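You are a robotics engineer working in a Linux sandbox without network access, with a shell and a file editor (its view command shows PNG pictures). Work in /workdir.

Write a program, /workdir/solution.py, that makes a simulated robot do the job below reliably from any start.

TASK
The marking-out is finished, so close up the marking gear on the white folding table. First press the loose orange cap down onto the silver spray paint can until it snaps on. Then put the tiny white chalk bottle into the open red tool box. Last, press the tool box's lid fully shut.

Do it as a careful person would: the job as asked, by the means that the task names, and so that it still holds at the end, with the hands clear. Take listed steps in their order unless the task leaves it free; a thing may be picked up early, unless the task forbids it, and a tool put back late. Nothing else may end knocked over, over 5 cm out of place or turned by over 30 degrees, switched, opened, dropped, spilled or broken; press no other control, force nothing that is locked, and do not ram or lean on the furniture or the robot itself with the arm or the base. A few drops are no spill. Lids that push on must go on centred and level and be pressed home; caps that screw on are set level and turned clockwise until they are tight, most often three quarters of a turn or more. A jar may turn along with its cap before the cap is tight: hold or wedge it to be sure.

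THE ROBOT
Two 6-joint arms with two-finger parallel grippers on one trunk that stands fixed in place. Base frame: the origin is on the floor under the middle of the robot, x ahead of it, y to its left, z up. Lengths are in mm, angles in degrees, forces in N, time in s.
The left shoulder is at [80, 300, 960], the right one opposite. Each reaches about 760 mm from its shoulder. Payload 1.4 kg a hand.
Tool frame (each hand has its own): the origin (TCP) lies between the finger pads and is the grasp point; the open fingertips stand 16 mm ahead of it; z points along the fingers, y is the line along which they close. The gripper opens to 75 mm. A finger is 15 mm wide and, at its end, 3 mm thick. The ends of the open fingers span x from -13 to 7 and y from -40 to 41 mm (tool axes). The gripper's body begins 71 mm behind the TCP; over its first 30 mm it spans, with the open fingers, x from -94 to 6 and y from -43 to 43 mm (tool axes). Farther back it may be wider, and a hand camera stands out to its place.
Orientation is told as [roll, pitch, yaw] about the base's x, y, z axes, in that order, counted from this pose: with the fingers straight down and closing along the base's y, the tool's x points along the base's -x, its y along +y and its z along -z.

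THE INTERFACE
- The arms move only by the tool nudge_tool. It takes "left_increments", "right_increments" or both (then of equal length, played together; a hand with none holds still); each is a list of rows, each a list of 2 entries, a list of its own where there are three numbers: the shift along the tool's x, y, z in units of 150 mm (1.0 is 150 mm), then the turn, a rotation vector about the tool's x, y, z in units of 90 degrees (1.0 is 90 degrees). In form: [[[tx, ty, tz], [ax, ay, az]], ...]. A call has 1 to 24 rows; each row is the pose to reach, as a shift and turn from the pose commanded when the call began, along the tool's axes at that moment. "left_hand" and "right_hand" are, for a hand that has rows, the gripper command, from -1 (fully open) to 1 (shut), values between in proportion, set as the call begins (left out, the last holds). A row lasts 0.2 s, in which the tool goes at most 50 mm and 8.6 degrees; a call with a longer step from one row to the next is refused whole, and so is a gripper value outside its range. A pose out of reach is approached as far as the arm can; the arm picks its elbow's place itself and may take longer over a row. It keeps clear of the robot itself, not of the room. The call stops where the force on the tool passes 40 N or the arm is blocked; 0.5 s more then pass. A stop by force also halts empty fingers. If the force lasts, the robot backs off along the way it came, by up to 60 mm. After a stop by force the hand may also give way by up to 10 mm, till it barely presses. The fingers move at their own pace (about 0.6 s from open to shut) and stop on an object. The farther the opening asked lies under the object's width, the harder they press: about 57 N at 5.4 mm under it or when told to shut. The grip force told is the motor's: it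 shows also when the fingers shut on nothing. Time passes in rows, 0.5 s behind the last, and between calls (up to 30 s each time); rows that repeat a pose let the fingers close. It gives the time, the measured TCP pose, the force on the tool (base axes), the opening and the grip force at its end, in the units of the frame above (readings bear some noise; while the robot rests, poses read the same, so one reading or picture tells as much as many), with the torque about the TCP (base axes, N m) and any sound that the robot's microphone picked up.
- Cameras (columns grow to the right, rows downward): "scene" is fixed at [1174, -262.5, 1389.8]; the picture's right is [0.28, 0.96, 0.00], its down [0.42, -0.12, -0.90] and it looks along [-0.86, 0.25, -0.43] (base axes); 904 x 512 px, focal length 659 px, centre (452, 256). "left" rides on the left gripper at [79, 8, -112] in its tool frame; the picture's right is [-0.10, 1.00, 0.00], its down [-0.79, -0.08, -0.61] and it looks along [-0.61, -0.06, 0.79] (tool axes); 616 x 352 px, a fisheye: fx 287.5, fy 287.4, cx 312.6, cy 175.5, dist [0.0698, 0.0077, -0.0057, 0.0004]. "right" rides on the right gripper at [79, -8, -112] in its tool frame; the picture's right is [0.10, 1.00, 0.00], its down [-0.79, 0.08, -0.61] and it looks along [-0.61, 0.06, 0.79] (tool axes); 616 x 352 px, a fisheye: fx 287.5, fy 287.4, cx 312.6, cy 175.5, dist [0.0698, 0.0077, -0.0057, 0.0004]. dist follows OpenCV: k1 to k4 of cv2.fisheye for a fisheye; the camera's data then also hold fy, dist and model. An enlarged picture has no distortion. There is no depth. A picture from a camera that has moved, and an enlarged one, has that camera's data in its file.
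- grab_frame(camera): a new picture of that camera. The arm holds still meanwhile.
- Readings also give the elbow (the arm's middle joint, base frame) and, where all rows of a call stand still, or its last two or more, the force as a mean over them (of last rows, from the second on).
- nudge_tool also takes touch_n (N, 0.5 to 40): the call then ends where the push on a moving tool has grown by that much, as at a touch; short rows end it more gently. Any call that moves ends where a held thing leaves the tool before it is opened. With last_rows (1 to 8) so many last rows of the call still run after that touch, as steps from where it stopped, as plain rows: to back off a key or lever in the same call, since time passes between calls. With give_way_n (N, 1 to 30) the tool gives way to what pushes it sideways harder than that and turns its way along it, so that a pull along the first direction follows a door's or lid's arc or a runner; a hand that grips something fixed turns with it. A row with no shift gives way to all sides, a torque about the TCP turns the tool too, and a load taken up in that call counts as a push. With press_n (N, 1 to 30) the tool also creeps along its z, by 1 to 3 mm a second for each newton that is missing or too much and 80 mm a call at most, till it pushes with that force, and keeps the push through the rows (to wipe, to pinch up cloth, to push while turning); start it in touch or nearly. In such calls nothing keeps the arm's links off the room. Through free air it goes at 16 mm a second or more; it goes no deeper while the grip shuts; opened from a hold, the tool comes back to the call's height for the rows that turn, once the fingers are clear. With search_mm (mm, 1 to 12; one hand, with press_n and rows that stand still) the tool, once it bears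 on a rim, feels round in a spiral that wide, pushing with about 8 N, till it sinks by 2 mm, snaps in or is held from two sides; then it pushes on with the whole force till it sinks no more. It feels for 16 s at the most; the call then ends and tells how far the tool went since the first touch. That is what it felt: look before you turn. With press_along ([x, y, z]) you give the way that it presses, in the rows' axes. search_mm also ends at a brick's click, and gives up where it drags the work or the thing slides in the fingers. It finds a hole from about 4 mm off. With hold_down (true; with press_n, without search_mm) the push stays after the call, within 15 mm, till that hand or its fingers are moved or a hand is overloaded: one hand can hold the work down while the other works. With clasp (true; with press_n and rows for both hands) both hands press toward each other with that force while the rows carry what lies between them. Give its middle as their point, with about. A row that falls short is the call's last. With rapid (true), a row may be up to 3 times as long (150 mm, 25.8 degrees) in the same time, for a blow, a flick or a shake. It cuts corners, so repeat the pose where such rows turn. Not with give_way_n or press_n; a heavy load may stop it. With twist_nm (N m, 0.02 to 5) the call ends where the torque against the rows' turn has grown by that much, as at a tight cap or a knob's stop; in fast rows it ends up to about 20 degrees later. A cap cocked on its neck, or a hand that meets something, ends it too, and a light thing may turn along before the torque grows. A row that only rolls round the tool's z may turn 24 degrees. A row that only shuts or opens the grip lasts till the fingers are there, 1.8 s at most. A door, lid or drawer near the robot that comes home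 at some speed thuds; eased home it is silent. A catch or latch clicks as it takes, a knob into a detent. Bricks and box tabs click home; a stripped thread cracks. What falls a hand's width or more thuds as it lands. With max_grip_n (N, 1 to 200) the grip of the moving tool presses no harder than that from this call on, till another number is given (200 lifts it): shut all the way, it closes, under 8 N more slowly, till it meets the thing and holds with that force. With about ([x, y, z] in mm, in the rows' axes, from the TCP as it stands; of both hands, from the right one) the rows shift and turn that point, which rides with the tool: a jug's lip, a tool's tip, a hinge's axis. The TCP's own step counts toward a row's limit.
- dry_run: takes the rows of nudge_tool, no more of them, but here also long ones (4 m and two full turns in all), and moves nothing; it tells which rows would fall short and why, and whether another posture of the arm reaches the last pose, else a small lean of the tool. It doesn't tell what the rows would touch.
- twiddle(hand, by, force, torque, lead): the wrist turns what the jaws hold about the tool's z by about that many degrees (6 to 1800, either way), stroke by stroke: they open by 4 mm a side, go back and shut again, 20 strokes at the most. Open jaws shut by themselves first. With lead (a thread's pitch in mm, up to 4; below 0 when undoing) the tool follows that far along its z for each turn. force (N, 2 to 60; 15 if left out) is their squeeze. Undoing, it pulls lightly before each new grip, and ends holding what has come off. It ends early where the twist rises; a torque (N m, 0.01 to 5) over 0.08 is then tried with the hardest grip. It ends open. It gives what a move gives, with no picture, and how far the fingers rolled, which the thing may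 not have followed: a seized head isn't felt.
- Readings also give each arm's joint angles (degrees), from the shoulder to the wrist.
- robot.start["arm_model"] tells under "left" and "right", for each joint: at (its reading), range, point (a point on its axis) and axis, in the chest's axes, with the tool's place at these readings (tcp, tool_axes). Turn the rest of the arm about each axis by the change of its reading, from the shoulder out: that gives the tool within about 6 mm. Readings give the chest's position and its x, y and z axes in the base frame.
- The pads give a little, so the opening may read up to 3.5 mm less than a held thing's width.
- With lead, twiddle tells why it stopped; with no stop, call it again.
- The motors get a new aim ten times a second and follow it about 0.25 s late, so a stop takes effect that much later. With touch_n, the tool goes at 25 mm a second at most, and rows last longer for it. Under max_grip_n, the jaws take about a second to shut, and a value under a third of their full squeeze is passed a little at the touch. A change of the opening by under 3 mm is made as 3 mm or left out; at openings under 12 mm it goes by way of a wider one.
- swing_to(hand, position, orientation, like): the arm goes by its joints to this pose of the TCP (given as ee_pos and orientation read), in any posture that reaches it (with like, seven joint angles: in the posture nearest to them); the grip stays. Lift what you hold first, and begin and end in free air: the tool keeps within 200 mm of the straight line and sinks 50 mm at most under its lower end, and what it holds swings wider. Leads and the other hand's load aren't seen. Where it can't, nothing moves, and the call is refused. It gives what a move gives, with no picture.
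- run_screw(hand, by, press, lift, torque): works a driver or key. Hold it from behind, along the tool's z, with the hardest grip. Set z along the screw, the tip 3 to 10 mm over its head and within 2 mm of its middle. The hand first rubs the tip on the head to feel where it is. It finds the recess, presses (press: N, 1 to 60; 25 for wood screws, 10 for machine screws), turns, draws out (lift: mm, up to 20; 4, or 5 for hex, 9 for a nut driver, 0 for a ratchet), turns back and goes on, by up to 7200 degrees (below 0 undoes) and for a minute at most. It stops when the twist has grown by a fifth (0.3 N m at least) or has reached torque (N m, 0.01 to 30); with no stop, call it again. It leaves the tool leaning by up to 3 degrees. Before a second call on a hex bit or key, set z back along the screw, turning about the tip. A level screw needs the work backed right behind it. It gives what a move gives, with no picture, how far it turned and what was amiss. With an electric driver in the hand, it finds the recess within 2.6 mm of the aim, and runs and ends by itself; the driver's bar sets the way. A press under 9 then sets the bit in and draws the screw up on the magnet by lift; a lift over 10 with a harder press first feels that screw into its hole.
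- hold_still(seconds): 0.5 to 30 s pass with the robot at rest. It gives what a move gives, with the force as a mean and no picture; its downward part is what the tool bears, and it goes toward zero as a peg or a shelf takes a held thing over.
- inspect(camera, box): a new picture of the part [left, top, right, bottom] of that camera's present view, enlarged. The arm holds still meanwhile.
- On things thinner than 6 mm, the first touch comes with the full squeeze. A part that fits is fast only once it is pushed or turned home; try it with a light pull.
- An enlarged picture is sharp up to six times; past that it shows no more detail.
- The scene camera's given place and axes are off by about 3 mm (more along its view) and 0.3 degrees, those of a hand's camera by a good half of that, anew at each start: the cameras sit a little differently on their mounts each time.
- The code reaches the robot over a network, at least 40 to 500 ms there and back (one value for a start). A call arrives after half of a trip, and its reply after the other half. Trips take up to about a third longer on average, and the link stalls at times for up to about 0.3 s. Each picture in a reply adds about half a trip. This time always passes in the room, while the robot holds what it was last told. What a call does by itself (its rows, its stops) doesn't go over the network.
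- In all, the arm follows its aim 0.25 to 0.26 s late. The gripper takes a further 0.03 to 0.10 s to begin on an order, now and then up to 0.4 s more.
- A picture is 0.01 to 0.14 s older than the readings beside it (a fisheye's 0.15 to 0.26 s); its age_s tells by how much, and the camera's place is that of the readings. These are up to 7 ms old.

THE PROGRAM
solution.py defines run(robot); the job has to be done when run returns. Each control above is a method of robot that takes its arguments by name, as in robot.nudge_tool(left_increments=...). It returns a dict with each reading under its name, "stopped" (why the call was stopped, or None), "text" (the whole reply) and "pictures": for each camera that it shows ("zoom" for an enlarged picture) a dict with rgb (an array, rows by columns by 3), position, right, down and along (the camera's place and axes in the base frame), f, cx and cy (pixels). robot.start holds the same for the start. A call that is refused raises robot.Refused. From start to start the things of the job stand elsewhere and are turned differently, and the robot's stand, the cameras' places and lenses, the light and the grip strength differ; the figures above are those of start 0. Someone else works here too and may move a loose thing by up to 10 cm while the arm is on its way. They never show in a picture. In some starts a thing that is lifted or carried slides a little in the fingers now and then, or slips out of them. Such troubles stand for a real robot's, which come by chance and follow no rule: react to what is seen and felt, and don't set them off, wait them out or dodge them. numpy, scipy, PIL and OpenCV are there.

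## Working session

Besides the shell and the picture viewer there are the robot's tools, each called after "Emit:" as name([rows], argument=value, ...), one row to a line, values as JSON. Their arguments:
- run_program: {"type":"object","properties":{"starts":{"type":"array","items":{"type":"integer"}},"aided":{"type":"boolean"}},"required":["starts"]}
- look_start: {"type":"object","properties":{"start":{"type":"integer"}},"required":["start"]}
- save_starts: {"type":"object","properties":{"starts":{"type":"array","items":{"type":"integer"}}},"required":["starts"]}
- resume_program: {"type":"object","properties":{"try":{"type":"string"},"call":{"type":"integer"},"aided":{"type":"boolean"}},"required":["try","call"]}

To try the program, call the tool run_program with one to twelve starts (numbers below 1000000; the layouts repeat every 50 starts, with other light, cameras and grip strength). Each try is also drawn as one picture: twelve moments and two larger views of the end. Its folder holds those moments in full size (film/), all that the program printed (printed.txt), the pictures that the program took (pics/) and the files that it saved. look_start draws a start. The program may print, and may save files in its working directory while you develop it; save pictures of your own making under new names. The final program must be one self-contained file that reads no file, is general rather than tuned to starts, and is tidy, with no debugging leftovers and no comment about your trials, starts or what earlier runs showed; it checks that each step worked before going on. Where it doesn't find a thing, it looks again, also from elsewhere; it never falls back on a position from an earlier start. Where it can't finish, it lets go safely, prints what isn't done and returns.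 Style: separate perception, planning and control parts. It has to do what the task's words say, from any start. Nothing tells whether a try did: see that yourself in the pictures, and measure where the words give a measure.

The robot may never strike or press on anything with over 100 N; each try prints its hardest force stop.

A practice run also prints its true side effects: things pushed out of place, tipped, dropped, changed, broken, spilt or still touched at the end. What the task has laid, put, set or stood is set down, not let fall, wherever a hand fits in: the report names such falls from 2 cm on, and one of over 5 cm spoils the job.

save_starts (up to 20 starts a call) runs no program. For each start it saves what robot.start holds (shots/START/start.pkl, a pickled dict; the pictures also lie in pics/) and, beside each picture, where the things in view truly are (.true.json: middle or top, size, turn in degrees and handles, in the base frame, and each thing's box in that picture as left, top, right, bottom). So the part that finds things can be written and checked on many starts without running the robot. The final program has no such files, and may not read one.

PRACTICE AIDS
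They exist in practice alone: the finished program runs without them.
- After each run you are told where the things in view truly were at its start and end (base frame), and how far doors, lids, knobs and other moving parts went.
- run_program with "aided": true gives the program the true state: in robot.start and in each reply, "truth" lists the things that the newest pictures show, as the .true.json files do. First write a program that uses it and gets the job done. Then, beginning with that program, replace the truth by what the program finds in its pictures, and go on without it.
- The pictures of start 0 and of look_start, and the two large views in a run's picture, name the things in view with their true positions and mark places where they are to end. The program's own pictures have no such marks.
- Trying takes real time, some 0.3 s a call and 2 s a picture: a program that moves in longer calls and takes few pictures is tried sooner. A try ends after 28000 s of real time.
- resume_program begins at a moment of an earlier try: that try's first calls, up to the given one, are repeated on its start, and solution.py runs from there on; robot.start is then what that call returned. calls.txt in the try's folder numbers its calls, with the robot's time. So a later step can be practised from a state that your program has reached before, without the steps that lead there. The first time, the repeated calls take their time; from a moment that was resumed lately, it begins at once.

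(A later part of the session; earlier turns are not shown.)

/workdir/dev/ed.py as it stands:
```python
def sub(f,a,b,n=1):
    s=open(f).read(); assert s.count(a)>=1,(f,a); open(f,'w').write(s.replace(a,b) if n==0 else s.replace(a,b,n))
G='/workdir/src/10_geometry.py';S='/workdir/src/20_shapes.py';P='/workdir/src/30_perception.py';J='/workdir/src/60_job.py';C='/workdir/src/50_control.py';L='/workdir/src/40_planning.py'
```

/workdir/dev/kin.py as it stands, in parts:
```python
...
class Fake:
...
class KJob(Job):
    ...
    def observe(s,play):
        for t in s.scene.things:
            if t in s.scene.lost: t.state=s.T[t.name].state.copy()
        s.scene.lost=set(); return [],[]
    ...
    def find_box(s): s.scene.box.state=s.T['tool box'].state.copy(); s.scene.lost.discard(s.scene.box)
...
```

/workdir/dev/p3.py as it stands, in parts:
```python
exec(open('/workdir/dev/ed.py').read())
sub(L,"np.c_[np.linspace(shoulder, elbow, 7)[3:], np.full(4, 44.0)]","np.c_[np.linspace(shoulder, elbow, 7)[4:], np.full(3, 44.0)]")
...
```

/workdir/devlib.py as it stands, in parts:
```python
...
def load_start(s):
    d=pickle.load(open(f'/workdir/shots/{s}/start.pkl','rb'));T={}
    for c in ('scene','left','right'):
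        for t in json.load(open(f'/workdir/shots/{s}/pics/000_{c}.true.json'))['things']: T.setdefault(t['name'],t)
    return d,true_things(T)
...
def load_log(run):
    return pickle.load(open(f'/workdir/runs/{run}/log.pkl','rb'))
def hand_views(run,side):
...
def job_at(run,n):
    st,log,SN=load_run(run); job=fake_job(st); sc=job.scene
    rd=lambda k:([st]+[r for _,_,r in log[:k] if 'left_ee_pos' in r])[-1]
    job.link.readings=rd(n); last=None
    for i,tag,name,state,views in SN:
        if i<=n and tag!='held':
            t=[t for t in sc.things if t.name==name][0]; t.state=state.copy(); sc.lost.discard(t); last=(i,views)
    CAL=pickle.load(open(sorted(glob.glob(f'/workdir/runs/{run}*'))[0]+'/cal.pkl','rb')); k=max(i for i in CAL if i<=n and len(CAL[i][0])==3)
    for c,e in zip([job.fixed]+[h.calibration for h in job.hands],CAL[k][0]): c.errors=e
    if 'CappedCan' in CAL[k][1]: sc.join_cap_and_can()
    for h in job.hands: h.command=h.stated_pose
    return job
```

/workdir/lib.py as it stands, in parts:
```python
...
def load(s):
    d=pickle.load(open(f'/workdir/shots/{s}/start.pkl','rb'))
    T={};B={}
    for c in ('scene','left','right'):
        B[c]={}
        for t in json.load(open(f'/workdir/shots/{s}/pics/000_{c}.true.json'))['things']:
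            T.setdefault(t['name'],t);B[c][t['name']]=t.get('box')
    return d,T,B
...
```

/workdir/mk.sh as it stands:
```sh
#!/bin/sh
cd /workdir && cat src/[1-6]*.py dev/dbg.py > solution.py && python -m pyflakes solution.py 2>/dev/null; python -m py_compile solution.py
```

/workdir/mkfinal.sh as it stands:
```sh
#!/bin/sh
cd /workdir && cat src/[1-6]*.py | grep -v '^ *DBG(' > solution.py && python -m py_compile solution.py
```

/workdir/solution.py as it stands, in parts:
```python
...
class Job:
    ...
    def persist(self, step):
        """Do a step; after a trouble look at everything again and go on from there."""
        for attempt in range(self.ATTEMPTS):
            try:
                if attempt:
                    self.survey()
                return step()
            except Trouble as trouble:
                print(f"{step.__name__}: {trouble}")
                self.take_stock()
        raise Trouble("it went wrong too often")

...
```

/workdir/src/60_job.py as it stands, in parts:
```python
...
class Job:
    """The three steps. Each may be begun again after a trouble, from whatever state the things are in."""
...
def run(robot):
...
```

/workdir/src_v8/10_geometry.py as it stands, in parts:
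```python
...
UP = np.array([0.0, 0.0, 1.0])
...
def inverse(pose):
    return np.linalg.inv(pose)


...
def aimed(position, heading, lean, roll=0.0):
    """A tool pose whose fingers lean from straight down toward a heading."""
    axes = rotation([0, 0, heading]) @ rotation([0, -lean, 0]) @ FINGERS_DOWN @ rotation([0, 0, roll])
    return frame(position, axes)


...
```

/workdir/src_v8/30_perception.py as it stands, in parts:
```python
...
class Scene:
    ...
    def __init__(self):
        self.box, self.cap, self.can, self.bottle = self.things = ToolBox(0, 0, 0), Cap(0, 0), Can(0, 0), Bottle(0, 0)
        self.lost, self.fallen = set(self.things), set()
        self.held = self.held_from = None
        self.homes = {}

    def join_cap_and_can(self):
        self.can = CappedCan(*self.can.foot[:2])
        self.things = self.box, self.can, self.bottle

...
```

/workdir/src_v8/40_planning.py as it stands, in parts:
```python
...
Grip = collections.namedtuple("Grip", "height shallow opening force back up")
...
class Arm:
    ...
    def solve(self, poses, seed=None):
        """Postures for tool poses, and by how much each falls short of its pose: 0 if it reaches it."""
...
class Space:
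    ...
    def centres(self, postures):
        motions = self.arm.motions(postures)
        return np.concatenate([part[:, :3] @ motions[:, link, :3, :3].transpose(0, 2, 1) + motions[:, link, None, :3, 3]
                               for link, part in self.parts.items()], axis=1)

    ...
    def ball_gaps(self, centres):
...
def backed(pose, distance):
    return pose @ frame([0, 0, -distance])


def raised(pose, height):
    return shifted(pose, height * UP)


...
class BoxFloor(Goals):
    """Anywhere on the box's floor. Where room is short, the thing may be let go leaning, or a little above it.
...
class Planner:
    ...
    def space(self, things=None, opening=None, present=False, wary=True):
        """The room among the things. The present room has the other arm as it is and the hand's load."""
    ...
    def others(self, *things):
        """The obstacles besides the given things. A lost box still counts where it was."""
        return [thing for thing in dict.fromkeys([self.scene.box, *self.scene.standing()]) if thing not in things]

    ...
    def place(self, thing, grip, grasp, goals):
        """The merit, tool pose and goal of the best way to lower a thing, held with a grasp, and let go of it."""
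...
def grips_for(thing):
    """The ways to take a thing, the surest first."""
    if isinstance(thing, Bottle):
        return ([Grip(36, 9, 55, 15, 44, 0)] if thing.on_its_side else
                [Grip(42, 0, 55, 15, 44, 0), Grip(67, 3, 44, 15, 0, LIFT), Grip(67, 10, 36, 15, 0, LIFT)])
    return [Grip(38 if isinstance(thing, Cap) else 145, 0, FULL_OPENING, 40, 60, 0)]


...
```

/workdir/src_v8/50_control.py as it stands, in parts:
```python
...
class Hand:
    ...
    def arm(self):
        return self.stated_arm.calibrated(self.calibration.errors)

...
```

```bash
cd /workdir; python - <<'E'
exec(open('/workdir/dev/ed.py').read())
sub(J,'''    except Trouble as trouble:
        print(f"Stopped: {trouble}. Not done: {'; '.join(step[0] for step in steps)}.")
''','''    except Exception as error:  # whatever ends the job, the hands must still let go safely
        print(f"Stopped: {error}. Not done: {'; '.join(step[0] for step in steps)}.")
''')
E
for f in runs/0[23]*/printed.txt; do if ! grep -q INJECTED $f; then grep -H -E "not where|not in the fingers" $f; fi; done | cut -c1-140; ./mkfinal.sh; awk 'length>120' solution.py; tail -60 solution.py | head -5
```

```text
runs/021_start1/printed.txt:cap_can: the can is not where it was
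runs/022_start22/printed.txt:shut_lid: the bottle is not where it was
runs/025_start9/printed.txt:cap_can: the cap is not where it was
runs/025_start9/printed.txt:cap_can: the can is not where it was
runs/028_start23/printed.txt:3 the bottle is not where it was
        self.look()
        if scene.box.angle > (4 if caught else 1.5):
            raise Trouble("the lid is not fully shut")

    def return_can(self):
```

```bash
cd /workdir; python - <<'E'
import pickle,glob,numpy as np,os
n=0
for f in sorted(glob.glob('runs/0[2-4]*/log.pkl')):
    try: st,log=pickle.load(open(f,'rb'))
    except Exception as e: continue
    n+=1
    last={t['name']:(np.array(t['centre']),0) for t in st.get('truth',[])}
    for i,(name,a,r) in enumerate(log):
        for t in r.get('truth',[]) or []:
            if t['name'] in('chalk bottle','marking paint cap','marking paint can','tool box') and 'centre' in t:
                c=np.array(t['centre'])
                if t['name'] in last:
                    p,j=last[t['name']]
                    gripped=any(min(l[2].get('left_grip_width',75),l[2].get('right_grip_width',75))<69 and max(l[2].get('left_finger_force',0),l[2].get('right_finger_force',0))>3 for l in log[max(j-1,0):i+1])
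                    if np.linalg.norm(c-p)>12 and not gripped: print(f.split('/')[1],t['name'],p,c,j,i)
                last[t['name']]=(c,i)
print(n)
E
```

```text
021_start12 marking paint can [371.  96. 843.] [380.  87. 843.] 20 21
022_start22 marking paint cap [366.  75. 935.] [352.  73. 933.] 68 69
027_start17 chalk bottle [ 419. -203.  794.] [ 400. -205.  757.] 74 75
027_start18 chalk bottle [ 566. -239.  781.] [ 545. -242.  781.] 123 124
027_start18 tool box [ 603. -104.  801.] [ 590. -110.  801.] 123 124
027_start19 chalk bottle [246. -47. 793.] [ 420. -149.  757.] 98 99
028_start20 marking paint cap [322. 473. 774.] [328. 496. 774.] 135 136
030_start52 marking paint can [317. 123. 843.] [332. 113. 847.] 264 265
030_start52 marking paint cap [316. 123. 934.] [345. 103. 936.] 264 265
030_start52 marking paint can [332. 113. 847.] [317. 123. 842.] 269 270
030_start52 marking paint cap [346. 103. 936.] [317. 123. 933.] 269 270
030_start52 marking paint cap [317. 124. 933.] [324. 135. 935.] 294 295
030_start52 marking paint cap [326. 141. 936.] [318. 124. 934.] 300 301
030_start52 marking paint can [318. 124. 842.] [331. 121. 845.] 328 329
030_start52 marking paint cap [318. 124. 933.] [339. 115. 936.] 328 329
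030_start52 marking paint can [331. 121. 845.] [343. 116. 847.] 329 330
030_start52 marking paint cap [339. 115. 936.] [357. 101. 936.] 329 330
030_start52 marking paint can [344. 116. 847.] [329. 134. 843.] 334 335
030_start52 marking paint cap [360. 101. 936.] [328. 134. 934.] 334 335
030_start52 marking paint can [329. 130. 843.] [336. 116. 845.] 360 361
030_start52 marking paint cap [330. 129. 934.] [344. 111. 936.] 360 361
030_start52 marking paint cap [343. 111. 936.] [326. 116. 933.] 365 366
030_start52 marking paint cap [330. 130. 935.] [324. 118. 933.] 396 397
030_start9 marking paint cap [403.  33. 933.] [419.  21. 936.] 221 222
030_start9 marking paint cap [419.  21. 936.] [429.  14. 936.] 222 223
030_start9 marking paint can [417.  23. 846.] [404.  33. 842.] 227 228
030_start9 marking paint cap [430.  15. 936.] [404.  33. 933.] 227 228
032_start5 chalk bottle [532. -43. 761.] [520. -44. 761.] 153 154
032_start6 chalk bottle [351. -47. 794.] [372. -46. 777.] 97 98
045_start139 chalk bottle [558.  10. 781.] [545.  13. 781.] 126 127
65
```

```bash
cd /workdir; ./mk.sh
```

```text
(no output)
```

Emit:
run_program(starts=[202,209,252,259], aided=true)

```text
start 202: the program ran to its end; ended at 559 s after 334 calls; force stops 0; side effects: chalk bottle was let fall 2 cm into its place; picture: runs/046_start202/film.png
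truly, at the start (base frame, mm): marking paint can middle [345.0, 56.0, 842.0], turned -84.0 degrees; chalk bottle middle [392.0, -140.0, 777.0], turned -44.0 degrees; tool box middle [568.0, -98.0, 801.0], turned 91.0 degrees; tool box lid middle [393.0, -101.0, 957.0], turned to 105.0 degrees (shut 0.0, open 105.0); delivery note middle [420.0, 290.0, 740.0], its own corners [[346.0, 131.0, 740.0], [552.0, 175.0, 740.0], [494.0, 449.0, 740.0], [288.0, 405.0, 740.0]], 100% lying open; travel mug lid middle [600.0, 415.0, 938.0], turned 0.0 degrees; travel mug middle [600.0, 415.0, 833.0], turned 0.0 degrees; marking paint cap middle [260.0, 50.0, 768.0], turned 0.0 degrees; screw box middle [530.0, -510.0, 775.0], turned -4.0 degrees; screw box middle [412.0, -510.0, 775.0], turned -4.0 degrees; site radio volume dial middle [814.0, -267.0, 838.0], turned to 0.0 degrees (shut 0.0, open 120.0); white screw carton middle [472.0, -565.0, 875.0], turned -4.0 degrees; site radio middle [850.0, -197.0, 782.0], turned 0.0 degrees; folding plan table middle [578.0, 617.0, 370.0], turned 0.0 degrees; mobile phone middle [830.0, -20.0, 744.0], turned 75.0 degrees; site radio tuning dial middle [886.0, -267.0, 838.0], turned to 0.0 degrees (shut 0.0, open 180.0)
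truly, at the end (base frame, mm): marking paint can middle [337.0, 69.0, 842.0], turned -74.0 degrees; tool box middle [580.0, -98.0, 801.0], turned 92.0 degrees; tool box lid middle [581.0, -98.0, 907.0], turned to -0.0 degrees (shut 0.0, open 105.0); marking paint cap middle [337.0, 70.0, 933.0], turned -81.0 degrees; delivery note middle [430.0, 291.0, 740.0], its own corners [[370.0, 127.0, 740.0], [571.0, 188.0, 740.0], [490.0, 456.0, 740.0], [289.0, 395.0, 740.0]], 100% lying open; screw box middle [412.0, -510.0, 775.0], turned -4.0 degrees; travel mug lid middle [600.0, 415.0, 938.0], turned 0.0 degrees; white screw carton middle [472.0, -565.0, 875.0], turned -4.0 degrees; travel mug middle [600.0, 415.0, 833.0], turned 0.0 degrees; screw box middle [530.0, -510.0, 775.0], turned -4.0 degrees
truly, parts that move: tool box lid turns from 0 (shut) to 105 (open) degrees: 105 at the start, 0 to 105 on the way, -0 at the end; site radio volume dial turns from 0 (shut) to 120 (open) degrees: 0 at the start, 0 to 0 on the way, 0 at the end; site radio tuning dial turns from 0 (shut) to 180 (open) degrees: 0 at the start, 0 to 0 on the way, 0 at the end; orange carton back flap turns from 0 (shut) to 200 (open) degrees: 118 at the start, 118 to 118 on the way, 118 at the end
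cap_can: the cap did not snap on
stow_bottle: the left hand was stopped: out of reach

start 209: the program ran to its end; ended at 803 s after 465 calls; force stops 0; side effects: none; picture: runs/046_start209/film.png
truly, at the start (base frame, mm): marking paint can middle [443.0, 15.0, 842.0], turned -1.0 degrees; chalk bottle middle [397.0, -60.0, 777.0], turned -163.0 degrees; tool box middle [666.0, -36.0, 801.0], turned 83.0 degrees; tool box lid middle [492.0, -16.0, 957.0], turned to 105.0 degrees (shut 0.0, open 105.0); delivery note middle [520.0, 340.0, 740.0], its own corners [[446.0, 181.0, 740.0], [652.0, 225.0, 740.0], [594.0, 499.0, 740.0], [388.0, 455.0, 740.0]], 100% lying open; marking paint cap middle [360.0, 100.0, 768.0], turned 0.0 degrees; white screw carton middle [572.0, -515.0, 875.0], turned -4.0 degrees; travel mug lid middle [700.0, 465.0, 938.0], turned 0.0 degrees; travel mug middle [700.0, 465.0, 833.0], turned 0.0 degrees
truly, at the end (base frame, mm): marking paint can middle [403.0, 32.0, 842.0], turned -1.0 degrees; chalk bottle middle [363.0, -93.0, 777.0], turned 121.0 degrees; tool box middle [666.0, -36.0, 801.0], turned 84.0 degrees; tool box lid middle [492.0, -16.0, 957.0], turned to 105.0 degrees (shut 0.0, open 105.0); marking paint cap middle [403.0, 32.0, 933.0], turned 42.0 degrees; delivery note middle [520.0, 340.0, 740.0], its own corners [[446.0, 181.0, 740.0], [652.0, 225.0, 740.0], [594.0, 499.0, 740.0], [388.0, 455.0, 740.0]], 100% lying open; white screw carton middle [572.0, -515.0, 875.0], turned -4.0 degrees
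truly, parts that move: tool box lid turns from 0 (shut) to 105 (open) degrees: 105 at the start, 105 to 105 on the way, 105 at the end
cap_can: the cap did not snap on
stow_bottle: the right hand has no free way
stow_bottle: the bottle could not be brought to its place as it was held
stow_bottle: there is no way to bring the bottle into the box
stow_bottle: the right hand has no free way
stow_bottle: the bottle could not be brought to its place as it was held
stow_bottle: there is no way to bring the bottle into the box
Stopped: it went wrong too often. Not done: put the chalk bottle into the tool box; press the lid shut; leave the can in its place.

start 252: the program ran to its end; ended at 586 s after 322 calls; force stops 0; side effects: none; picture: runs/046_start252/film.png
truly, at the start (base frame, mm): marking paint can middle [345.0, 56.0, 842.0], turned -84.0 degrees; chalk bottle middle [392.0, -140.0, 777.0], turned -44.0 degrees; tool box middle [568.0, -98.0, 801.0], turned 91.0 degrees; tool box lid middle [393.0, -101.0, 957.0], turned to 105.0 degrees (shut 0.0, open 105.0); delivery note middle [420.0, 290.0, 740.0], its own corners [[346.0, 131.0, 740.0], [552.0, 175.0, 740.0], [494.0, 449.0, 740.0], [288.0, 405.0, 740.0]], 100% lying open; travel mug lid middle [600.0, 415.0, 938.0], turned 0.0 degrees; travel mug middle [600.0, 415.0, 833.0], turned 0.0 degrees; marking paint cap middle [260.0, 50.0, 768.0], turned 0.0 degrees; screw box middle [530.0, -510.0, 775.0], turned -4.0 degrees; site radio volume dial middle [814.0, -267.0, 838.0], turned to 0.0 degrees (shut 0.0, open 120.0); screw box middle [412.0, -510.0, 775.0], turned -4.0 degrees; white screw carton middle [472.0, -565.0, 875.0], turned -4.0 degrees; site radio middle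 [850.0, -197.0, 782.0], turned 0.0 degrees; site radio tuning dial middle [886.0, -267.0, 838.0], turned to 0.0 degrees (shut 0.0, open 180.0); folding plan table middle [578.0, 617.0, 370.0], turned 0.0 degrees; mobile phone middle [830.0, -20.0, 744.0], turned 75.0 degrees
truly, at the end (base frame, mm): marking paint can middle [338.0, 72.0, 842.0], turned -74.0 degrees; tool box middle [576.0, -97.0, 801.0], turned 92.0 degrees; tool box lid middle [577.0, -97.0, 907.0], turned to -0.0 degrees (shut 0.0, open 105.0); marking paint cap middle [338.0, 72.0, 933.0], turned -84.0 degrees; delivery note middle [430.0, 290.0, 740.0], its own corners [[351.0, 134.0, 740.0], [558.0, 171.0, 740.0], [508.0, 447.0, 740.0], [302.0, 410.0, 740.0]], 100% lying open; screw box middle [412.0, -510.0, 775.0], turned -4.0 degrees; travel mug lid middle [600.0, 415.0, 938.0], turned 0.0 degrees; white screw carton middle [472.0, -565.0, 875.0], turned -4.0 degrees; travel mug middle [600.0, 415.0, 833.0], turned 0.0 degrees; screw box middle [530.0, -510.0, 775.0], turned -4.0 degrees; screw box middle [412.0, -630.0, 775.0], turned -4.0 degrees
truly, parts that move: tool box lid turns from 0 (shut) to 105 (open) degrees: 105 at the start, -0 to 105 on the way, -0 at the end; site radio volume dial turns from 0 (shut) to 120 (open) degrees: 0 at the start, 0 to 0 on the way, 0 at the end; site radio tuning dial turns from 0 (shut) to 180 (open) degrees: 0 at the start, 0 to 0 on the way, 0 at the end; orange carton back flap turns from 0 (shut) to 200 (open) degrees: 118 at the start, 118 to 118 on the way, 118 at the end
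stow_bottle: the left hand was stopped: out of reach
stow_bottle: the left hand was stopped: out of reach
stow_bottle: the left hand was stopped: out of reach

start 259: the program ran to its end; ended at 513 s after 266 calls; force stops 0; side effects: none; picture: runs/046_start259/film.png
truly, at the start (base frame, mm): marking paint can middle [443.0, 15.0, 842.0], turned -1.0 degrees; chalk bottle middle [397.0, -60.0, 777.0], turned -163.0 degrees; tool box middle [666.0, -36.0, 801.0], turned 83.0 degrees; tool box lid middle [492.0, -16.0, 957.0], turned to 105.0 degrees (shut 0.0, open 105.0); delivery note middle [520.0, 340.0, 740.0], its own corners [[446.0, 181.0, 740.0], [652.0, 225.0, 740.0], [594.0, 499.0, 740.0], [388.0, 455.0, 740.0]], 100% lying open; marking paint cap middle [360.0, 100.0, 768.0], turned 0.0 degrees; white screw carton middle [572.0, -515.0, 875.0], turned -4.0 degrees; travel mug lid middle [700.0, 465.0, 938.0], turned 0.0 degrees; travel mug middle [700.0, 465.0, 833.0], turned 0.0 degrees
truly, at the end (base frame, mm): marking paint can middle [403.0, 32.0, 842.0], turned 0.0 degrees; tool box middle [674.0, -33.0, 801.0], turned 83.0 degrees; tool box lid middle [675.0, -33.0, 907.0], turned to -0.0 degrees (shut 0.0, open 105.0); marking paint cap middle [403.0, 32.0, 933.0], turned 46.0 degrees; delivery note middle [520.0, 340.0, 740.0], its own corners [[446.0, 181.0, 740.0], [652.0, 225.0, 740.0], [594.0, 499.0, 740.0], [388.0, 455.0, 740.0]], 100% lying open; white screw carton middle [572.0, -515.0, 875.0], turned -4.0 degrees
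truly, parts that move: tool box lid turns from 0 (shut) to 105 (open) degrees: 105 at the start, -0 to 105 on the way, -0 at the end; site radio volume dial turns from 0 (shut) to 120 (open) degrees: 0 at the start, 0 to 0 on the way, 0 at the end; site radio tuning dial turns from 0 (shut) to 180 (open) degrees: 0 at the start, 0 to 0 on the way, 0 at the end; orange carton back flap turns from 0 (shut) to 200 (open) degrees: 118 at the start, 118 to 118 on the way, 118 at the end
shut_lid: the right hand was stopped: stopped in row 5 (right hand): the held thing left the tool; the commanded pose is now the measured one
```

```bash
cd /workdir; grep -E "plan |place |EVENT|grip " runs/046_start209/debug.txt | sed 's/  */ /g; s/\[ /[/g; s/Grip(height=//; s/, opening.*up=[0-9.]*)//' | cut -c1-130 | awk '{n=substr($1,2)+0; if(n>=120) print}' | head -90
```

```text
[123 91s] grip left_hand -1.0 75.1 0.0 [405.8, 34.8, 941.9]
[134 96s] plan left [34.8] [406.2 27.2 983. ] z[0.46, -0.34, -0.82]
[134 96s] plan right [34.2] [406.5 21.8 983. ] z[0.42, 0.39, -0.82]
[136 96s] grip left_hand 1.0 0.0 0.1 [195.1, 153.6, 1008.0]
[148 98s] EVENT snap None
[153 105s] plan left [-200.0] 42, shallow=0 None
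[153 109s] plan right [-200.0] 42, shallow=0 None
[153 113s] plan left [-200.0] 67, shallow=3 None
[153 120s] plan right [-200.0] 67, shallow=3 None
[153 127s] plan left [-200.0] 67, shallow=10 None
[153 133s] plan right [-200.0] 67, shallow=10 None
[153 134s] plan left [25.7] 42, shallow=0 [404.1 -69.6 782. ] z[0.74, 0.35, -0.57]
[153 135s] plan right [32.6] 42, shallow=0 [404.1 -69.6 782. ] z[0.44, 0.63, -0.64]
[155 135s] grip right_hand -0.47 55.1 0.0 [262.8, -306.2, 1053.2]
[171 139s] grip right_hand 1.0 32.9 10.3 [402.9, -58.9, 773.8]
[175 141s] place 34.0 [[0.9 0.5 0. 404.1]
[192 148s] grip right_hand -0.47 54.8 0.1 [405.1, -106.2, 773.7]
[196 154s] plan left [-200.0] 42, shallow=0 None
[196 159s] plan right [-200.0] 42, shallow=0 None
[196 163s] plan left [-200.0] 67, shallow=3 None
[196 170s] plan right [-200.0] 67, shallow=3 None
[196 173s] plan left [-200.0] 67, shallow=10 None
[196 179s] plan right [-200.0] 67, shallow=10 None
[196 182s] plan left [-200.0] 42, shallow=0 None
[196 187s] plan right [-200.0] 42, shallow=0 None
[196 191s] plan left [-200.0] 67, shallow=3 None
[196 199s] plan right [5.6] 67, shallow=3 [402.4 -117.1 808.9] z[0.66, 0.38, -0.64]
[196 204s] plan left [-200.0] 67, shallow=10 None
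[196 211s] plan right [5.6] 67, shallow=10 [400.1 -123.5 812. ] z[0.43, 0.75, -0.5]
[197 211s] grip right_hand -0.17 43.7 0.0 [377.6, -120.8, 801.1]
[210 214s] grip right_hand 1.0 20.8 15.3 [404.5, -106.0, 798.7]
[214 217s] place 5.7 [[0.8 -0.6 -0.1 639.3]
[224 237s] place -234.2 [[1. 0.1 0. 629.8]
[224 237s] place 35.5 [[1. 0. 0. 404.4]
[243 243s] grip right_hand -0.17 43.7 0.0 [405.0, -103.0, 799.3]
[257 253s] plan left [-200.0] 42, shallow=0 None
[257 260s] plan right [-200.0] 42, shallow=0 None
[257 265s] plan left [-200.0] 67, shallow=3 None
[257 273s] plan right [-200.0] 67, shallow=3 None
[257 278s] plan left [-200.0] 67, shallow=10 None
[257 285s] plan right [-200.0] 67, shallow=10 None
[257 286s] plan left [34.6] 42, shallow=0 [403.2 -116.8 782. ] z[0.49, -0.41, -0.77]
[257 287s] plan right [35.2] 42, shallow=0 [403.2 -116.8 782. ] z[0.56, 0.32, -0.77]
[259 287s] grip right_hand -0.47 54.8 0.0 [272.4, -218.4, 1000.5]
[277 291s] grip right_hand 1.0 32.7 10.8 [402.2, -104.1, 771.6]
[281 293s] place 35.3 [[1. 0. 0. 404.4]
[299 299s] grip right_hand -0.47 54.8 0.1 [405.5, -106.8, 772.4]
[303 303s] plan left [-200.0] 42, shallow=0 None
[303 309s] plan right [-200.0] 42, shallow=0 None
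[303 315s] plan left [-200.0] 67, shallow=3 None
[303 324s] plan right [-200.0] 67, shallow=3 None
[303 330s] plan left [-200.0] 67, shallow=10 None
[303 339s] plan right [-200.0] 67, shallow=10 None
[303 344s] plan left [-200.0] 42, shallow=0 None
[303 352s] plan right [-200.0] 42, shallow=0 None
[303 358s] plan left [-200.0] 67, shallow=3 None
[303 367s] plan right [-200.0] 67, shallow=3 None
[303 372s] plan left [-200.0] 67, shallow=10 None
[303 380s] plan right [-200.0] 67, shallow=10 None
[312 390s] plan left [-200.0] 42, shallow=0 None
[312 398s] plan right [-200.0] 42, shallow=0 None
[312 404s] plan left [-200.0] 67, shallow=3 None
[312 412s] plan right [-200.0] 67, shallow=3 None
[312 418s] plan left [-200.0] 67, shallow=10 None
[312 425s] plan right [-200.0] 67, shallow=10 None
[312 426s] plan left [34.6] 42, shallow=0 [404.7 -119.4 782. ] z[0.49, -0.41, -0.77]
[312 427s] plan right [35.2] 42, shallow=0 [404.7 -119.4 782. ] z[0.56, 0.32, -0.77]
[314 427s] grip right_hand -0.47 54.8 0.0 [273.2, -217.7, 998.2]
[326 430s] grip right_hand 1.0 32.1 13.8 [406.9, -106.8, 771.6]
[330 432s] place 35.2 [[1. 0. 0. 404.4]
[350 439s] grip right_hand -0.47 55.1 0.0 [407.8, -105.3, 772.6]
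[354 443s] plan left [-200.0] 42, shallow=0 None
[354 448s] plan right [-200.0] 42, shallow=0 None
[354 451s] plan left [-200.0] 67, shallow=3 None
[354 456s] plan right [-200.0] 67, shallow=3 None
[354 460s] plan left [-200.0] 67, shallow=10 None
[354 466s] plan right [-200.0] 67, shallow=10 None
[354 469s] plan left [-200.0] 42, shallow=0 None
[354 473s] plan right [-200.0] 42, shallow=0 None
[354 477s] plan left [-200.0] 67, shallow=3 None
[354 485s] plan right [-200.0] 67, shallow=3 None
[354 491s] plan left [-200.0] 67, shallow=10 None
[354 496s] plan right [-3.3] 67, shallow=10 [399.7 -128.2 810.4] z[0.47, 0.81, -0.34]
[355 496s] grip right_hand 0.04 35.9 0.0 [386.0, -119.0, 804.1]
[368 501s] grip right_hand 1.0 20.8 12.8 [400.2, -112.4, 800.1]
[372 504s] place 1.4 [[1. 0. 0. 689.7]
[382 531s] place -240.8 [[-0.1 0.9 -0.5 676.5]
[382 531s] place 28.2 [[0.7 0.7 0. 404.4]
[400 538s] grip right_hand 0.04 35.9 0.0 [397.0, -106.3, 799.2]
[414 549s] plan left [-200.0] 42, shallow=0 None
```

View /workdir/runs/046_start209/film.png

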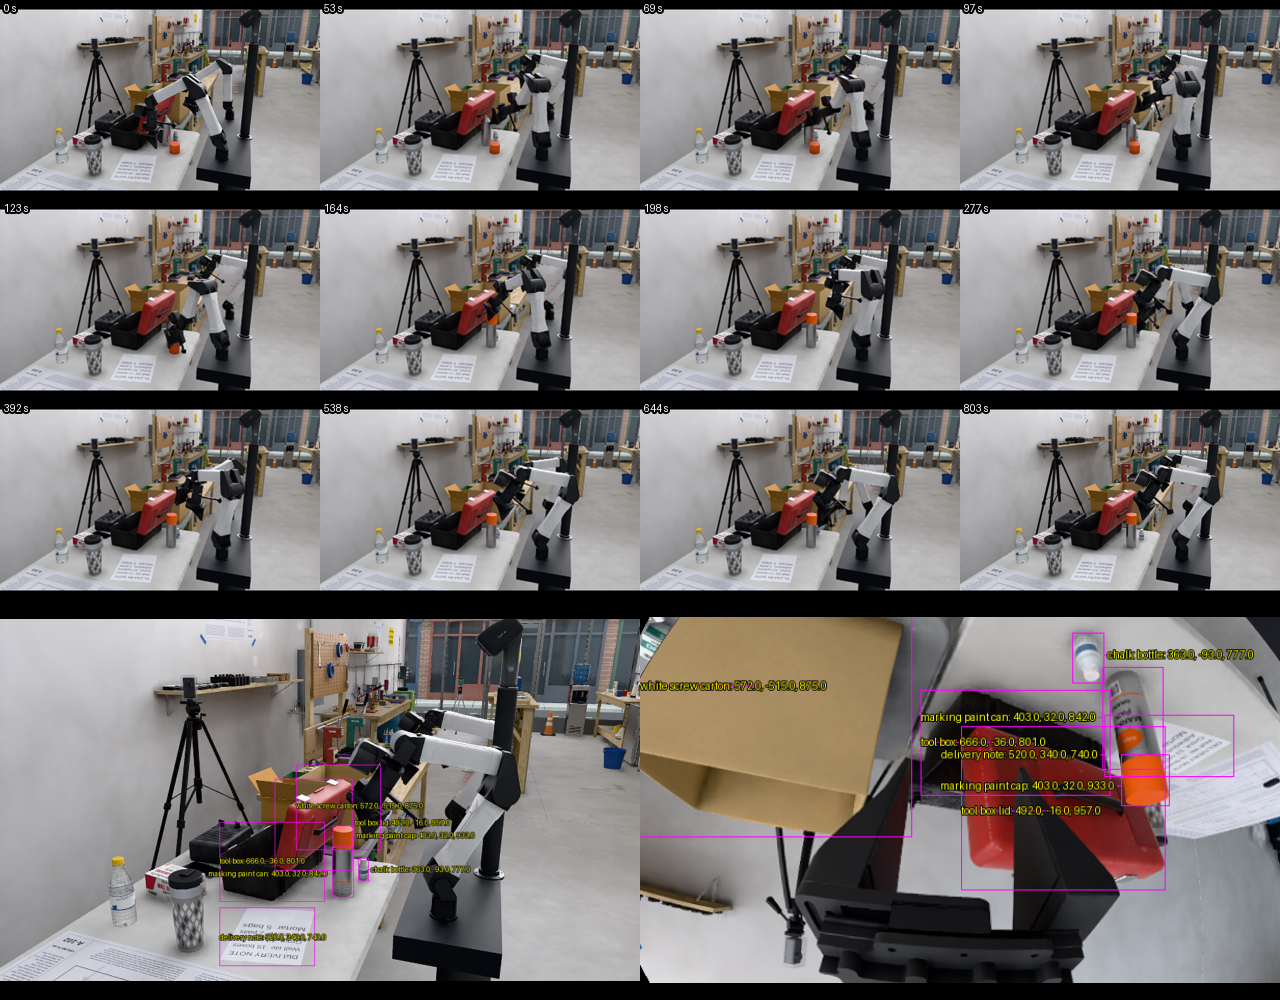

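```bash
cd /workdir; cat dev/rev3.py | head -60; for r in 259 202 252; do echo $r; grep -E "plan |place " runs/046_start$r/debug.txt | grep -v "200.0" | sed 's/  */ /g; s/\[ /[/g; s/Grip(height=//; s/, opening.*up=[0-9.]*)//' | cut -c1-100 | grep -E " (42|67), |place" | tail -9; done
```

```text
import sys; sys.path.insert(0,'/workdir'); sys.path.insert(0,'/workdir/dev')
from kin import *
def ch(T,rng):
    T['tool box'].state[:3]+=rng.uniform(-1,1,3)*[10,10,5]
    T['bottle'].state[:2]+=rng.uniform(-1,1,2)*10
for n in map(int,sys.argv[1:]): one(n,change=ch)
259
[29 49s] place 30.6 [[1. 0. 0. 409.4]
[82 69s] place 29.8 [[0.7 -0.7 -0. 406. ]
[110 111s] plan left [26.4] 42, shallow=0 [400.2 -70.7 782. ] z[0.74, 0.35, -0.57]
[110 112s] plan right [32.7] 42, shallow=0 [400.2 -70.7 782. ] z[0.44, 0.63, -0.64]
[133 118s] place 33.9 [[0.9 0.5 0. 400.2]
[153 200s] plan right [5.8] 67, shallow=3 [397.6 -121.3 808.9] z[0.66, 0.38, -0.64]
[153 214s] plan right [5.5] 67, shallow=10 [395.2 -127.7 812. ] z[0.43, 0.75, -0.5]
[177 219s] place 6.6 [[0.8 -0.6 -0. 642.7]
202
[172 119s] plan left [18.4] 67, shallow=10 [392.7 -140.4 810.4] z[0.91, -0.24, -0.34]
[172 120s] plan right [10.2] 67, shallow=10 [392.7 -142.1 811.2] z[0.9, -0.08, -0.42]
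[189 138s] plan left [10.5] 42, shallow=0 [400. -142.7 782. ] z[0.87, 0.0, -0.5]
[189 139s] plan left [11.4] 67, shallow=3 [397.2 -142.4 808. ] z[0.94, -0.08, -0.34]
[189 140s] plan right [4.2] 67, shallow=3 [397.3 -142.7 808.3] z[0.91, 0.0, -0.42]
[189 142s] plan left [10.7] 67, shallow=10 [390.9 -140.2 810.4] z[0.91, -0.24, -0.34]
[189 143s] plan right [11.5] 67, shallow=10 [391.1 -141.1 811.2] z[0.89, -0.16, -0.42]
[213 152s] place 15.5 [[0. -1. 0.1 547.6]
[305 199s] place 33.0 [[1. 0. 0. 343.8]
252
[132 106s] plan right [9.8] 67, shallow=10 [390.2 -140.6 810.4] z[0.91, -0.24, -0.34]
[158 134s] plan left [6.0] 67, shallow=3 [394.6 -143.1 808. ] z[0.93, 0.16, -0.34]
[158 136s] plan right [4.3] 67, shallow=3 [394.7 -142.6 808.3] z[0.91, 0.0, -0.42]
[158 137s] plan left [9.4] 67, shallow=10 [388.6 -144.9 811.2] z[0.88, 0.23, -0.42]
[178 156s] plan left [0.5] 67, shallow=3 [394.5 -142. 808. ] z[0.93, -0.16, -0.34]
[178 157s] plan right [3.9] 67, shallow=3 [394.5 -142.5 808.3] z[0.91, 0.0, -0.42]
[178 158s] plan left [4.3] 67, shallow=10 [389.5 -137.1 810.4] z[0.77, -0.54, -0.34]
[201 165s] place 15.3 [[0.7 0.7 0.1 607.1]
[297 203s] place 32.7 [[1. 0. 0. 341.6]
```

```bash
cd /workdir; cat dev/kin.py
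```

```text
"""Kinematic dry run of the whole job with true things (no pictures)."""
import sys; sys.path.insert(0,'/workdir')
import devlib
from devlib import *
class Fake:
    class Refused(Exception): pass
    def __init__(s,st):
        s.start=st; s.r={k:v for k,v in st.items() if k!='pictures'}; s.A=arms(st); s.job=None; s.rows=0
        for h in s.A:
            q=np.array(st[h+'_joint angles'])[s.A[h].moving]; s.set(h,q)
        s.start=dict(st,**s.r)
    def set(s,h,q):
        P=s.A[h].poses(q)[0]; j=np.zeros(7); j[s.A[h].moving]=q
        s.r.update({h+'_joint angles':j,h+'_ee_pos':P[:3,3],h+'_orientation':Rotation.from_matrix(P[:3,:3]@FINGERS_DOWN).as_euler('xyz',degrees=True)})
    def nudge_tool(s,**a):
        h='left' if 'left_increments' in a else 'right'; hand=s.job.hands[h=='right']; text=''
        A=copy.copy(s.A[h]); A.limits=A.limits+[-6.5,6.5]
        q=np.array(s.r[h+'_joint angles'])[A.moving]
        for t,r in a[h+'_increments']:
            q,ok=A.solve(hand.command@frame(np.array(t)*150,rotation(np.array(r)*90)),q); q=q[0]; s.rows+=1
            if ok[0]>0: text='out of reach'; break
        if hand.load: q=q-A.give(q,A.poses(q)[:,:3,3],hand.load*UP)[0]
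        s.set(h,q)
        if h+'_hand' in a:
            w=(1-a[h+'_hand'])*37.5
            if w==0: w={40:66,15:33,2.5:5,8.0:17}.get(a['max_grip_n'],0)
            s.r[h+'_grip_width']=w
        return dict(s.r,stopped=None,text=text)
class KJob(Job):
    def look(s,*a): 
        if s.carrier: s.scene.held.put(s.carrier.pose@s.carrier.grasp)
        if s.carrier and s.jitter and s.scene.held not in s.jit:
            s.jit.add(s.scene.held); s.carrier.grasp=s.carrier.grasp@frame(s.rng.normal(0,1.5,3),rotation(s.rng.normal(0,2,3)))
    def observe(s,play):
        for t in s.scene.things:
            if t in s.scene.lost: t.state=s.T[t.name].state.copy()
        s.scene.lost=set(); return [],[]
    def learn(s,v): pass
    def find_box(s): s.scene.box.state=s.T['tool box'].state.copy(); s.scene.lost.discard(s.scene.box)
    def travel(s,hand,goal):
        t=time.process_time(); r=s.link.robot.rows
        try: Job.travel(s,hand,goal)
        finally: s.times.append((round(time.process_time()-t,1),s.link.robot.rows-r,hand.side[0],goal[:3,3].round().astype(int).tolist()))
def press(self,pose,lever,sound,least,most):
    self.follow([pose]); self.link.sounds+=sound; return True
Hand.press=press
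def one(n,jitter=True,change=None,verbose=False):
    st,T=load_start(n%50); rb=Fake(st); job=KJob(rb); rb.job=job; job.T=T; job.times=[]; job.jitter=jitter; job.jit=set(); job.rng=np.random.default_rng(n)
    if change: change(T,job.rng)
    plans=[]
    devlib.DBG=lambda tag,*a: plans.append(f"{a[0][0]}{max(a[1]):.0f}"+(f"/h{a[2][0].height}" if isinstance(a[2][0],Grip) else '')) if tag=='plan' else plans.append(f"P{a[0]:.0f}"+('' if a[1] is None else f"(z{a[1][2,3]-740:.0f},t{np.degrees(np.arccos(min(a[1][2,2],1))):.0f})")) if tag=='place' else None
    t=time.process_time(); out=[]
    devlib.print=lambda *a: out.append(' '.join(a))
    devlib.Job=lambda r: job
    try: devlib.run(rb)
    finally: devlib.Job=Job
    print(n,f"{time.process_time()-t:.0f}s rows {rb.rows}",' '.join(plans)[:330],[x for x in job.times if x[0]>3 or verbose],*dict.fromkeys(out),flush=True)
    return job
if __name__=='__main__':
    for n in map(int,sys.argv[1:]): one(n)
```

```bash
cd /workdir; head -20 devlib.py; cat > dev/rev4.py <<'E'
import sys; sys.path.insert(0,'/workdir'); sys.path.insert(0,'/workdir/dev')
from kin import *
def setup(n,change=None):
    st,T=load_start(n%50); rb=Fake(st); job=KJob(rb); rb.job=job; job.T=T; job.times=[]; job.jitter=False
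    if change: change(T)
    devlib.DBG=lambda *a: None
    job.find_box(); job.observe(0); return job
if __name__=='__main__':
  for n in map(int,sys.argv[1:]):
    job=setup(n); sc=job.scene; b=sc.bottle
    sc.can.state[:2]=(403,32) if n==9 else (320,90); sc.join_cap_and_can()
    for hand,pl in job.planners.items():
        for grip in grips_for(b):
            row=[]
            for lean in range(20,100,10):
                grasp=inverse(backed(aimed(grip.height*UP,0,lean),grip.shallow))
                m,p,g=pl.place(b,grip,grasp,BoxFloor(sc.box,b,30)); m2=pl.place(b,grip,grasp,BoxFloor(sc.box,b,44))[0]
                row.append(f"{lean}:{max(m,-99):.0f}/{max(m2,-99):.0f}")
            print(n,hand.side,grip[:2],*row,flush=True)
E
export OMP_NUM_THREADS=1; (python dev/rev4.py 9 > /tmp/a.txt & python dev/rev4.py 2 > /tmp/b.txt; wait); cat /tmp/a.txt /tmp/b.txt
```

```text
import glob,pickle,json,os,sys
_src=''.join(open(f).read() for f in sorted(glob.glob('/workdir/src/[1-6]*.py')))
exec(compile(_src,'src','exec'),globals())
np.set_printoptions(precision=1,suppress=True,linewidth=170)
def tool_of(o,h): return frame(o[h+'_ee_pos'],Rotation.from_euler('xyz',o[h+'_orientation'],degrees=True).as_matrix()@FINGERS_DOWN)
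def true_things(T):
    out={}
    for n,C in (('marking paint cap',Cap),('marking paint can',Can),('chalk bottle',Bottle)):
        if n in T: out[C.name]=C(*T[n]['centre'][:2])
    if 'tool box' in T:
        t=T['tool box'];out['tool box']=ToolBox(*t['centre'][:2],t['yaw']+90)
    return out
def load_start(s):
    d=pickle.load(open(f'/workdir/shots/{s}/start.pkl','rb'));T={}
    for c in ('scene','left','right'):
        for t in json.load(open(f'/workdir/shots/{s}/pics/000_{c}.true.json'))['things']: T.setdefault(t['name'],t)
    return d,true_things(T)
def draw(view,things,k=1.5,others=(),gamma=.8,text=''):
    im=cv2.resize(np.clip(255*(view.image/255)**gamma,0,255).astype(np.uint8),None,fx=k,fy=k,interpolation=cv2.INTER_CUBIC)
    for t in things:
9 left (42, 0) 20:-99/-99 30:-99/-99 40:-99/-99 50:-99/-99 60:-99/-99 70:-99/-99 80:-99/-99 90:-99/-99
9 left (67, 3) 20:-99/-99 30:-99/-99 40:-99/-99 50:-99/-99 60:-99/-99 70:-99/-99 80:-99/-99 90:-99/-99
9 left (67, 10) 20:-99/-99 30:-99/-99 40:-99/-99 50:-99/-99 60:-99/-99 70:-99/-99 80:-99/-99 90:-99/-99
9 right (42, 0) 20:-99/-99 30:-99/-99 40:-99/-99 50:-99/-99 60:-99/-99 70:-99/-99 80:-99/-99 90:-99/-99
9 right (67, 3) 20:-99/-99 30:7/10 40:9/12 50:9/13 60:6/12 70:8/9 80:2/-99 90:-99/-99
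9 right (67, 10) 20:6/-99 30:-99/4 40:13/14 50:15/15 60:10/13 70:8/11 80:7/9 90:-99/-99
2 left (42, 0) 20:13/14 30:15/14 40:15/15 50:14/14 60:12/-99 70:-99/-99 80:-99/-99 90:-99/-99
2 left (67, 3) 20:20/20 30:20/20 40:21/21 50:20/20 60:20/20 70:14/14 80:14/15 90:-99/13
2 left (67, 10) 20:21/20 30:20/20 40:20/20 50:22/21 60:20/20 70:19/19 80:15/15 90:-99/-99
2 right (42, 0) 20:-99/9 30:-99/-99 40:-99/12 50:-99/-99 60:-99/-99 70:-99/-99 80:-99/-99 90:-99/-99
2 right (67, 3) 20:21/20 30:20/20 40:20/21 50:20/20 60:16/17 70:-99/9 80:-99/-99 90:-99/-99
2 right (67, 10) 20:21/21 30:23/23 40:21/21 50:21/20 60:19/20 70:15/15 80:-99/-99 90:-99/-99
```

```bash
cd /workdir; cat > dev/rev5.py <<'E'
from rev4 import *
job=setup(9); sc=job.scene; b=sc.bottle; sc.can.state[:2]=(403,32); sc.join_cap_and_can()
hand=job.hands[1]; pl=job.planners[hand]
print(hand.arm.limits.T)
for grip,lean in ((grips_for(b)[1],50),(grips_for(b)[2],50),(grips_for(b)[1],40)):
    grasp=inverse(backed(aimed(grip.height*UP,0,lean),grip.shallow))
    m,p,g=pl.place(b,grip,grasp,BoxFloor(sc.box,b,44))
    print(round(m,1),'tcp',p[:3,3],'z',p[:3,2].round(2).tolist(),'foot',g[:3,3],'axis',g[:3,2].round(2).tolist())
    sp=pl.space(pl.others(b),grip.opening)
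    for P in (p,raised(p,25),raised(p,60),raised(p,120)):
        q,miss=sp.arm.solve(P); c=sp.centres(q); bg=sp.ball_gaps(c)[0]; i=bg.argmin()
        per=[(c[0,i]@pl_[:,:3].T+pl_[:,3]).max() for pl_ in sp.planes]
        print('   ',q[0],miss,'gap',bg.min().round(1),'ball',i,c[0,i],sp.radii[i],'solid',int(np.argmin(per)))
import pickle
cal=pickle.load(open('/workdir/runs/046_start209/cal.pkl','rb'))
for k in (152,213,223): print(k,cal[k][0][2] if k in cal else None)
sn=pickle.load(open('/workdir/runs/046_start209/snaps.pkl','rb'))
for s in sn:
    if 205<s[0]<226 and s[1] in('joint',) or (s[2]=='tool box' and s[0] in(214,224)): print(s[:4])
E
export OMP_NUM_THREADS=1; cd dev; python rev5.py
```

```text
[[-141.  -81.   24.  -81.   19. -111.]
 [ 166.  111.  168.   81.  161.  111.]]
13.5 tcp [ 613.  -158.7  828.8] z [0.22, 0.73, -0.64] foot [ 614.8 -157.   759.9] axis [-0.02, 0.01, 1.0]
    [  5.1  60.5  55.3  40.6  44.7 -59.9] [0.] gap 6.0 ball 11 [ 529.9 -257.9 1049.2] 40.0 solid 15
    [  5.1  59.1  52.3  45.1  44.7 -59.9] [0.] gap 6.3 ball 10 [ 503.8 -260.2 1082.1] 36.0 solid 15
    [  5.1  58.2  46.1  52.2  44.7 -59.9] [0.] gap 6.8 ball 10 [ 501.7 -260.4 1110.7] 36.0 solid 15
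    [  5.1  63.8  24.   71.2  44.7 -59.9] [13.5] gap 16.1 ball 104 [ 576.6 -296.9  948.3] 18.0 solid 5
14.9 tcp [ 608.4 -154.1  832.9] z [0.18, 0.77, -0.61] foot [ 611.3 -144.1  759.8] axis [-0.02, -0.03, 1.0]
    [  4.9  61.2  53.8  43.3  41.3 -62.7] [0.] gap 7.6 ball 10 [ 507.4 -262.  1061.3] 36.0 solid 15
    [  4.9  59.8  50.6  47.8  41.3 -62.7] [0.] gap 7.9 ball 10 [ 505.9 -262.1 1082.3] 36.0 solid 15
    [  4.9  59.1  44.   55.1  41.3 -62.7] [0.] gap 8.3 ball 10 [ 503.9 -262.3 1110.7] 36.0 solid 15
    [  4.9  65.3  24.   74.8  41.4 -62.6] [29.7] gap 18.3 ball 104 [ 569.5 -294.7  932.1] 18.0 solid 5
11.8 tcp [ 611.9 -164.8  828.2] z [0.19, 0.71, -0.68] foot [ 620.8 -155.7  760. ] axis [-0.12, -0.1, 0.99]
    [  5.2  60.4  54.4  44.3  46.4 -69.3] [0.] gap 5.2 ball 89 [ 570.3 -208.8  888.2] 20.0 solid 10
    [  5.2  59.1  51.2  48.8  46.4 -69.3] [0.] gap 5.8 ball 10 [ 504.  -259.7 1085.7] 36.0 solid 15
    [  5.2  58.4  44.5  56.2  46.4 -69.3] [0.] gap 6.2 ball 10 [ 502.  -259.9 1114. ] 36.0 solid 15
    [  5.2  64.8  24.   76.   46.5 -69.1] [29.5] gap 7.9 ball 104 [ 579.7 -305.1  940.1] 18.0 solid 5
152 None
213 None
223 None
(214, 'check', 'tool box', array([681.3, -47.6, 173.6, 105. ]))
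(214, 'joint', 'bottle', array([ 399.4, -119.1,  756.1,    0.8,   -0.5]))
(217, 'joint', 'bottle', array([ 400.5, -118.4,  757.3,    1. ,   -0.7]))
(224, 'check', 'tool box', array([682. , -49. , 174.1, 105. ]))
(224, 'joint', 'bottle', array([ 241.4, -244. ,  950.1,  -11. ,   26. ]))
```

```bash
cd /workdir; cat > dev/replay.py <<'E'
"""Replay a logged run offline up to a call; pickles the job there."""
import sys; sys.path.insert(0,'/workdir'); sys.path.insert(0,'/workdir/dev')
import devlib
from devlib import *
class Stop(BaseException): pass
class Rep:
    class Refused(Exception): pass
    def __init__(s,st,log,n): s.start,s.log,s.i,s.n=st,log,0,n
    def __getattr__(s,name):
        if name.startswith('__') or name in('log','i','n','start'): raise AttributeError(name)
        def f(**a):
            if s.i>=s.n: raise Stop()
            e=s.log[s.i]; s.i+=1; assert e[0]==name,(s.i,e[0],name); return e[2]
        return f
def replay(run,n):
    st,log=pickle.load(open(f'/workdir/runs/{run}/log.pkl','rb')); rb=Rep(st,log,n); devlib.DBG=lambda *a: None
    job=Job(rb); devlib.Job=lambda r: job
    try: devlib.run(rb)
    except Stop: pass
    finally: devlib.Job=Job
    return job
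def save(job,path):
    sc=job.scene
    pickle.dump(dict(start=job.link.robot.start,readings={k:v for k,v in job.link.readings.items() if k!='pictures'},
        things=[(type(t).__name__,t.state,t is sc.held) for t in sc.things],homes=sc.homes,held_from=sc.held_from,
        hands=[(h.calibration.errors,h.grasp,h.grip and tuple(h.grip),h.command) for h in job.hands]),open(path,'wb'))
def load(path):
    d=pickle.load(open(path,'rb')); devlib.DBG=lambda *a: None
    job=Job(Rep(d['start'],[],0)); job.link.readings=d['readings']; sc=job.scene
    if any(n=='CappedCan' for n,_,_ in d['things']): sc.join_cap_and_can()
    for t,(n,s,h) in zip(sc.things,d['things']):
        t.state=s
        if h: sc.held=t
    sc.lost=set(); sc.homes=d['homes']; sc.held_from=d['held_from']
    for h,(e,g,gr,c) in zip(job.hands,d['hands']): h.calibration.errors=e; h.grasp=g; h.grip=gr and Grip(*gr); h.command=c
    return job
if __name__=='__main__':
    save(replay(sys.argv[1],int(sys.argv[2])),f'/tmp/{sys.argv[1]}_{sys.argv[2]}.pkl')
E
export OMP_NUM_THREADS=1; cd dev; (time python replay.py 046_start209 214 & python replay.py 046_start209 153; wait) 2>&1 | tail -8; ls -la /tmp/046*
```

```text
cap_can: the cap did not snap on
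cap_can: the cap did not snap on
stow_bottle: the right hand has no free way

real	5m26.684s
user	4m31.403s
sys	0m1.095s
-rw-r--r-- 1 agent agent 2700324 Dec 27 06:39 /tmp/046_start209_153.pkl
-rw-r--r-- 1 agent agent 2700576 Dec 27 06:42 /tmp/046_start209_214.pkl
```

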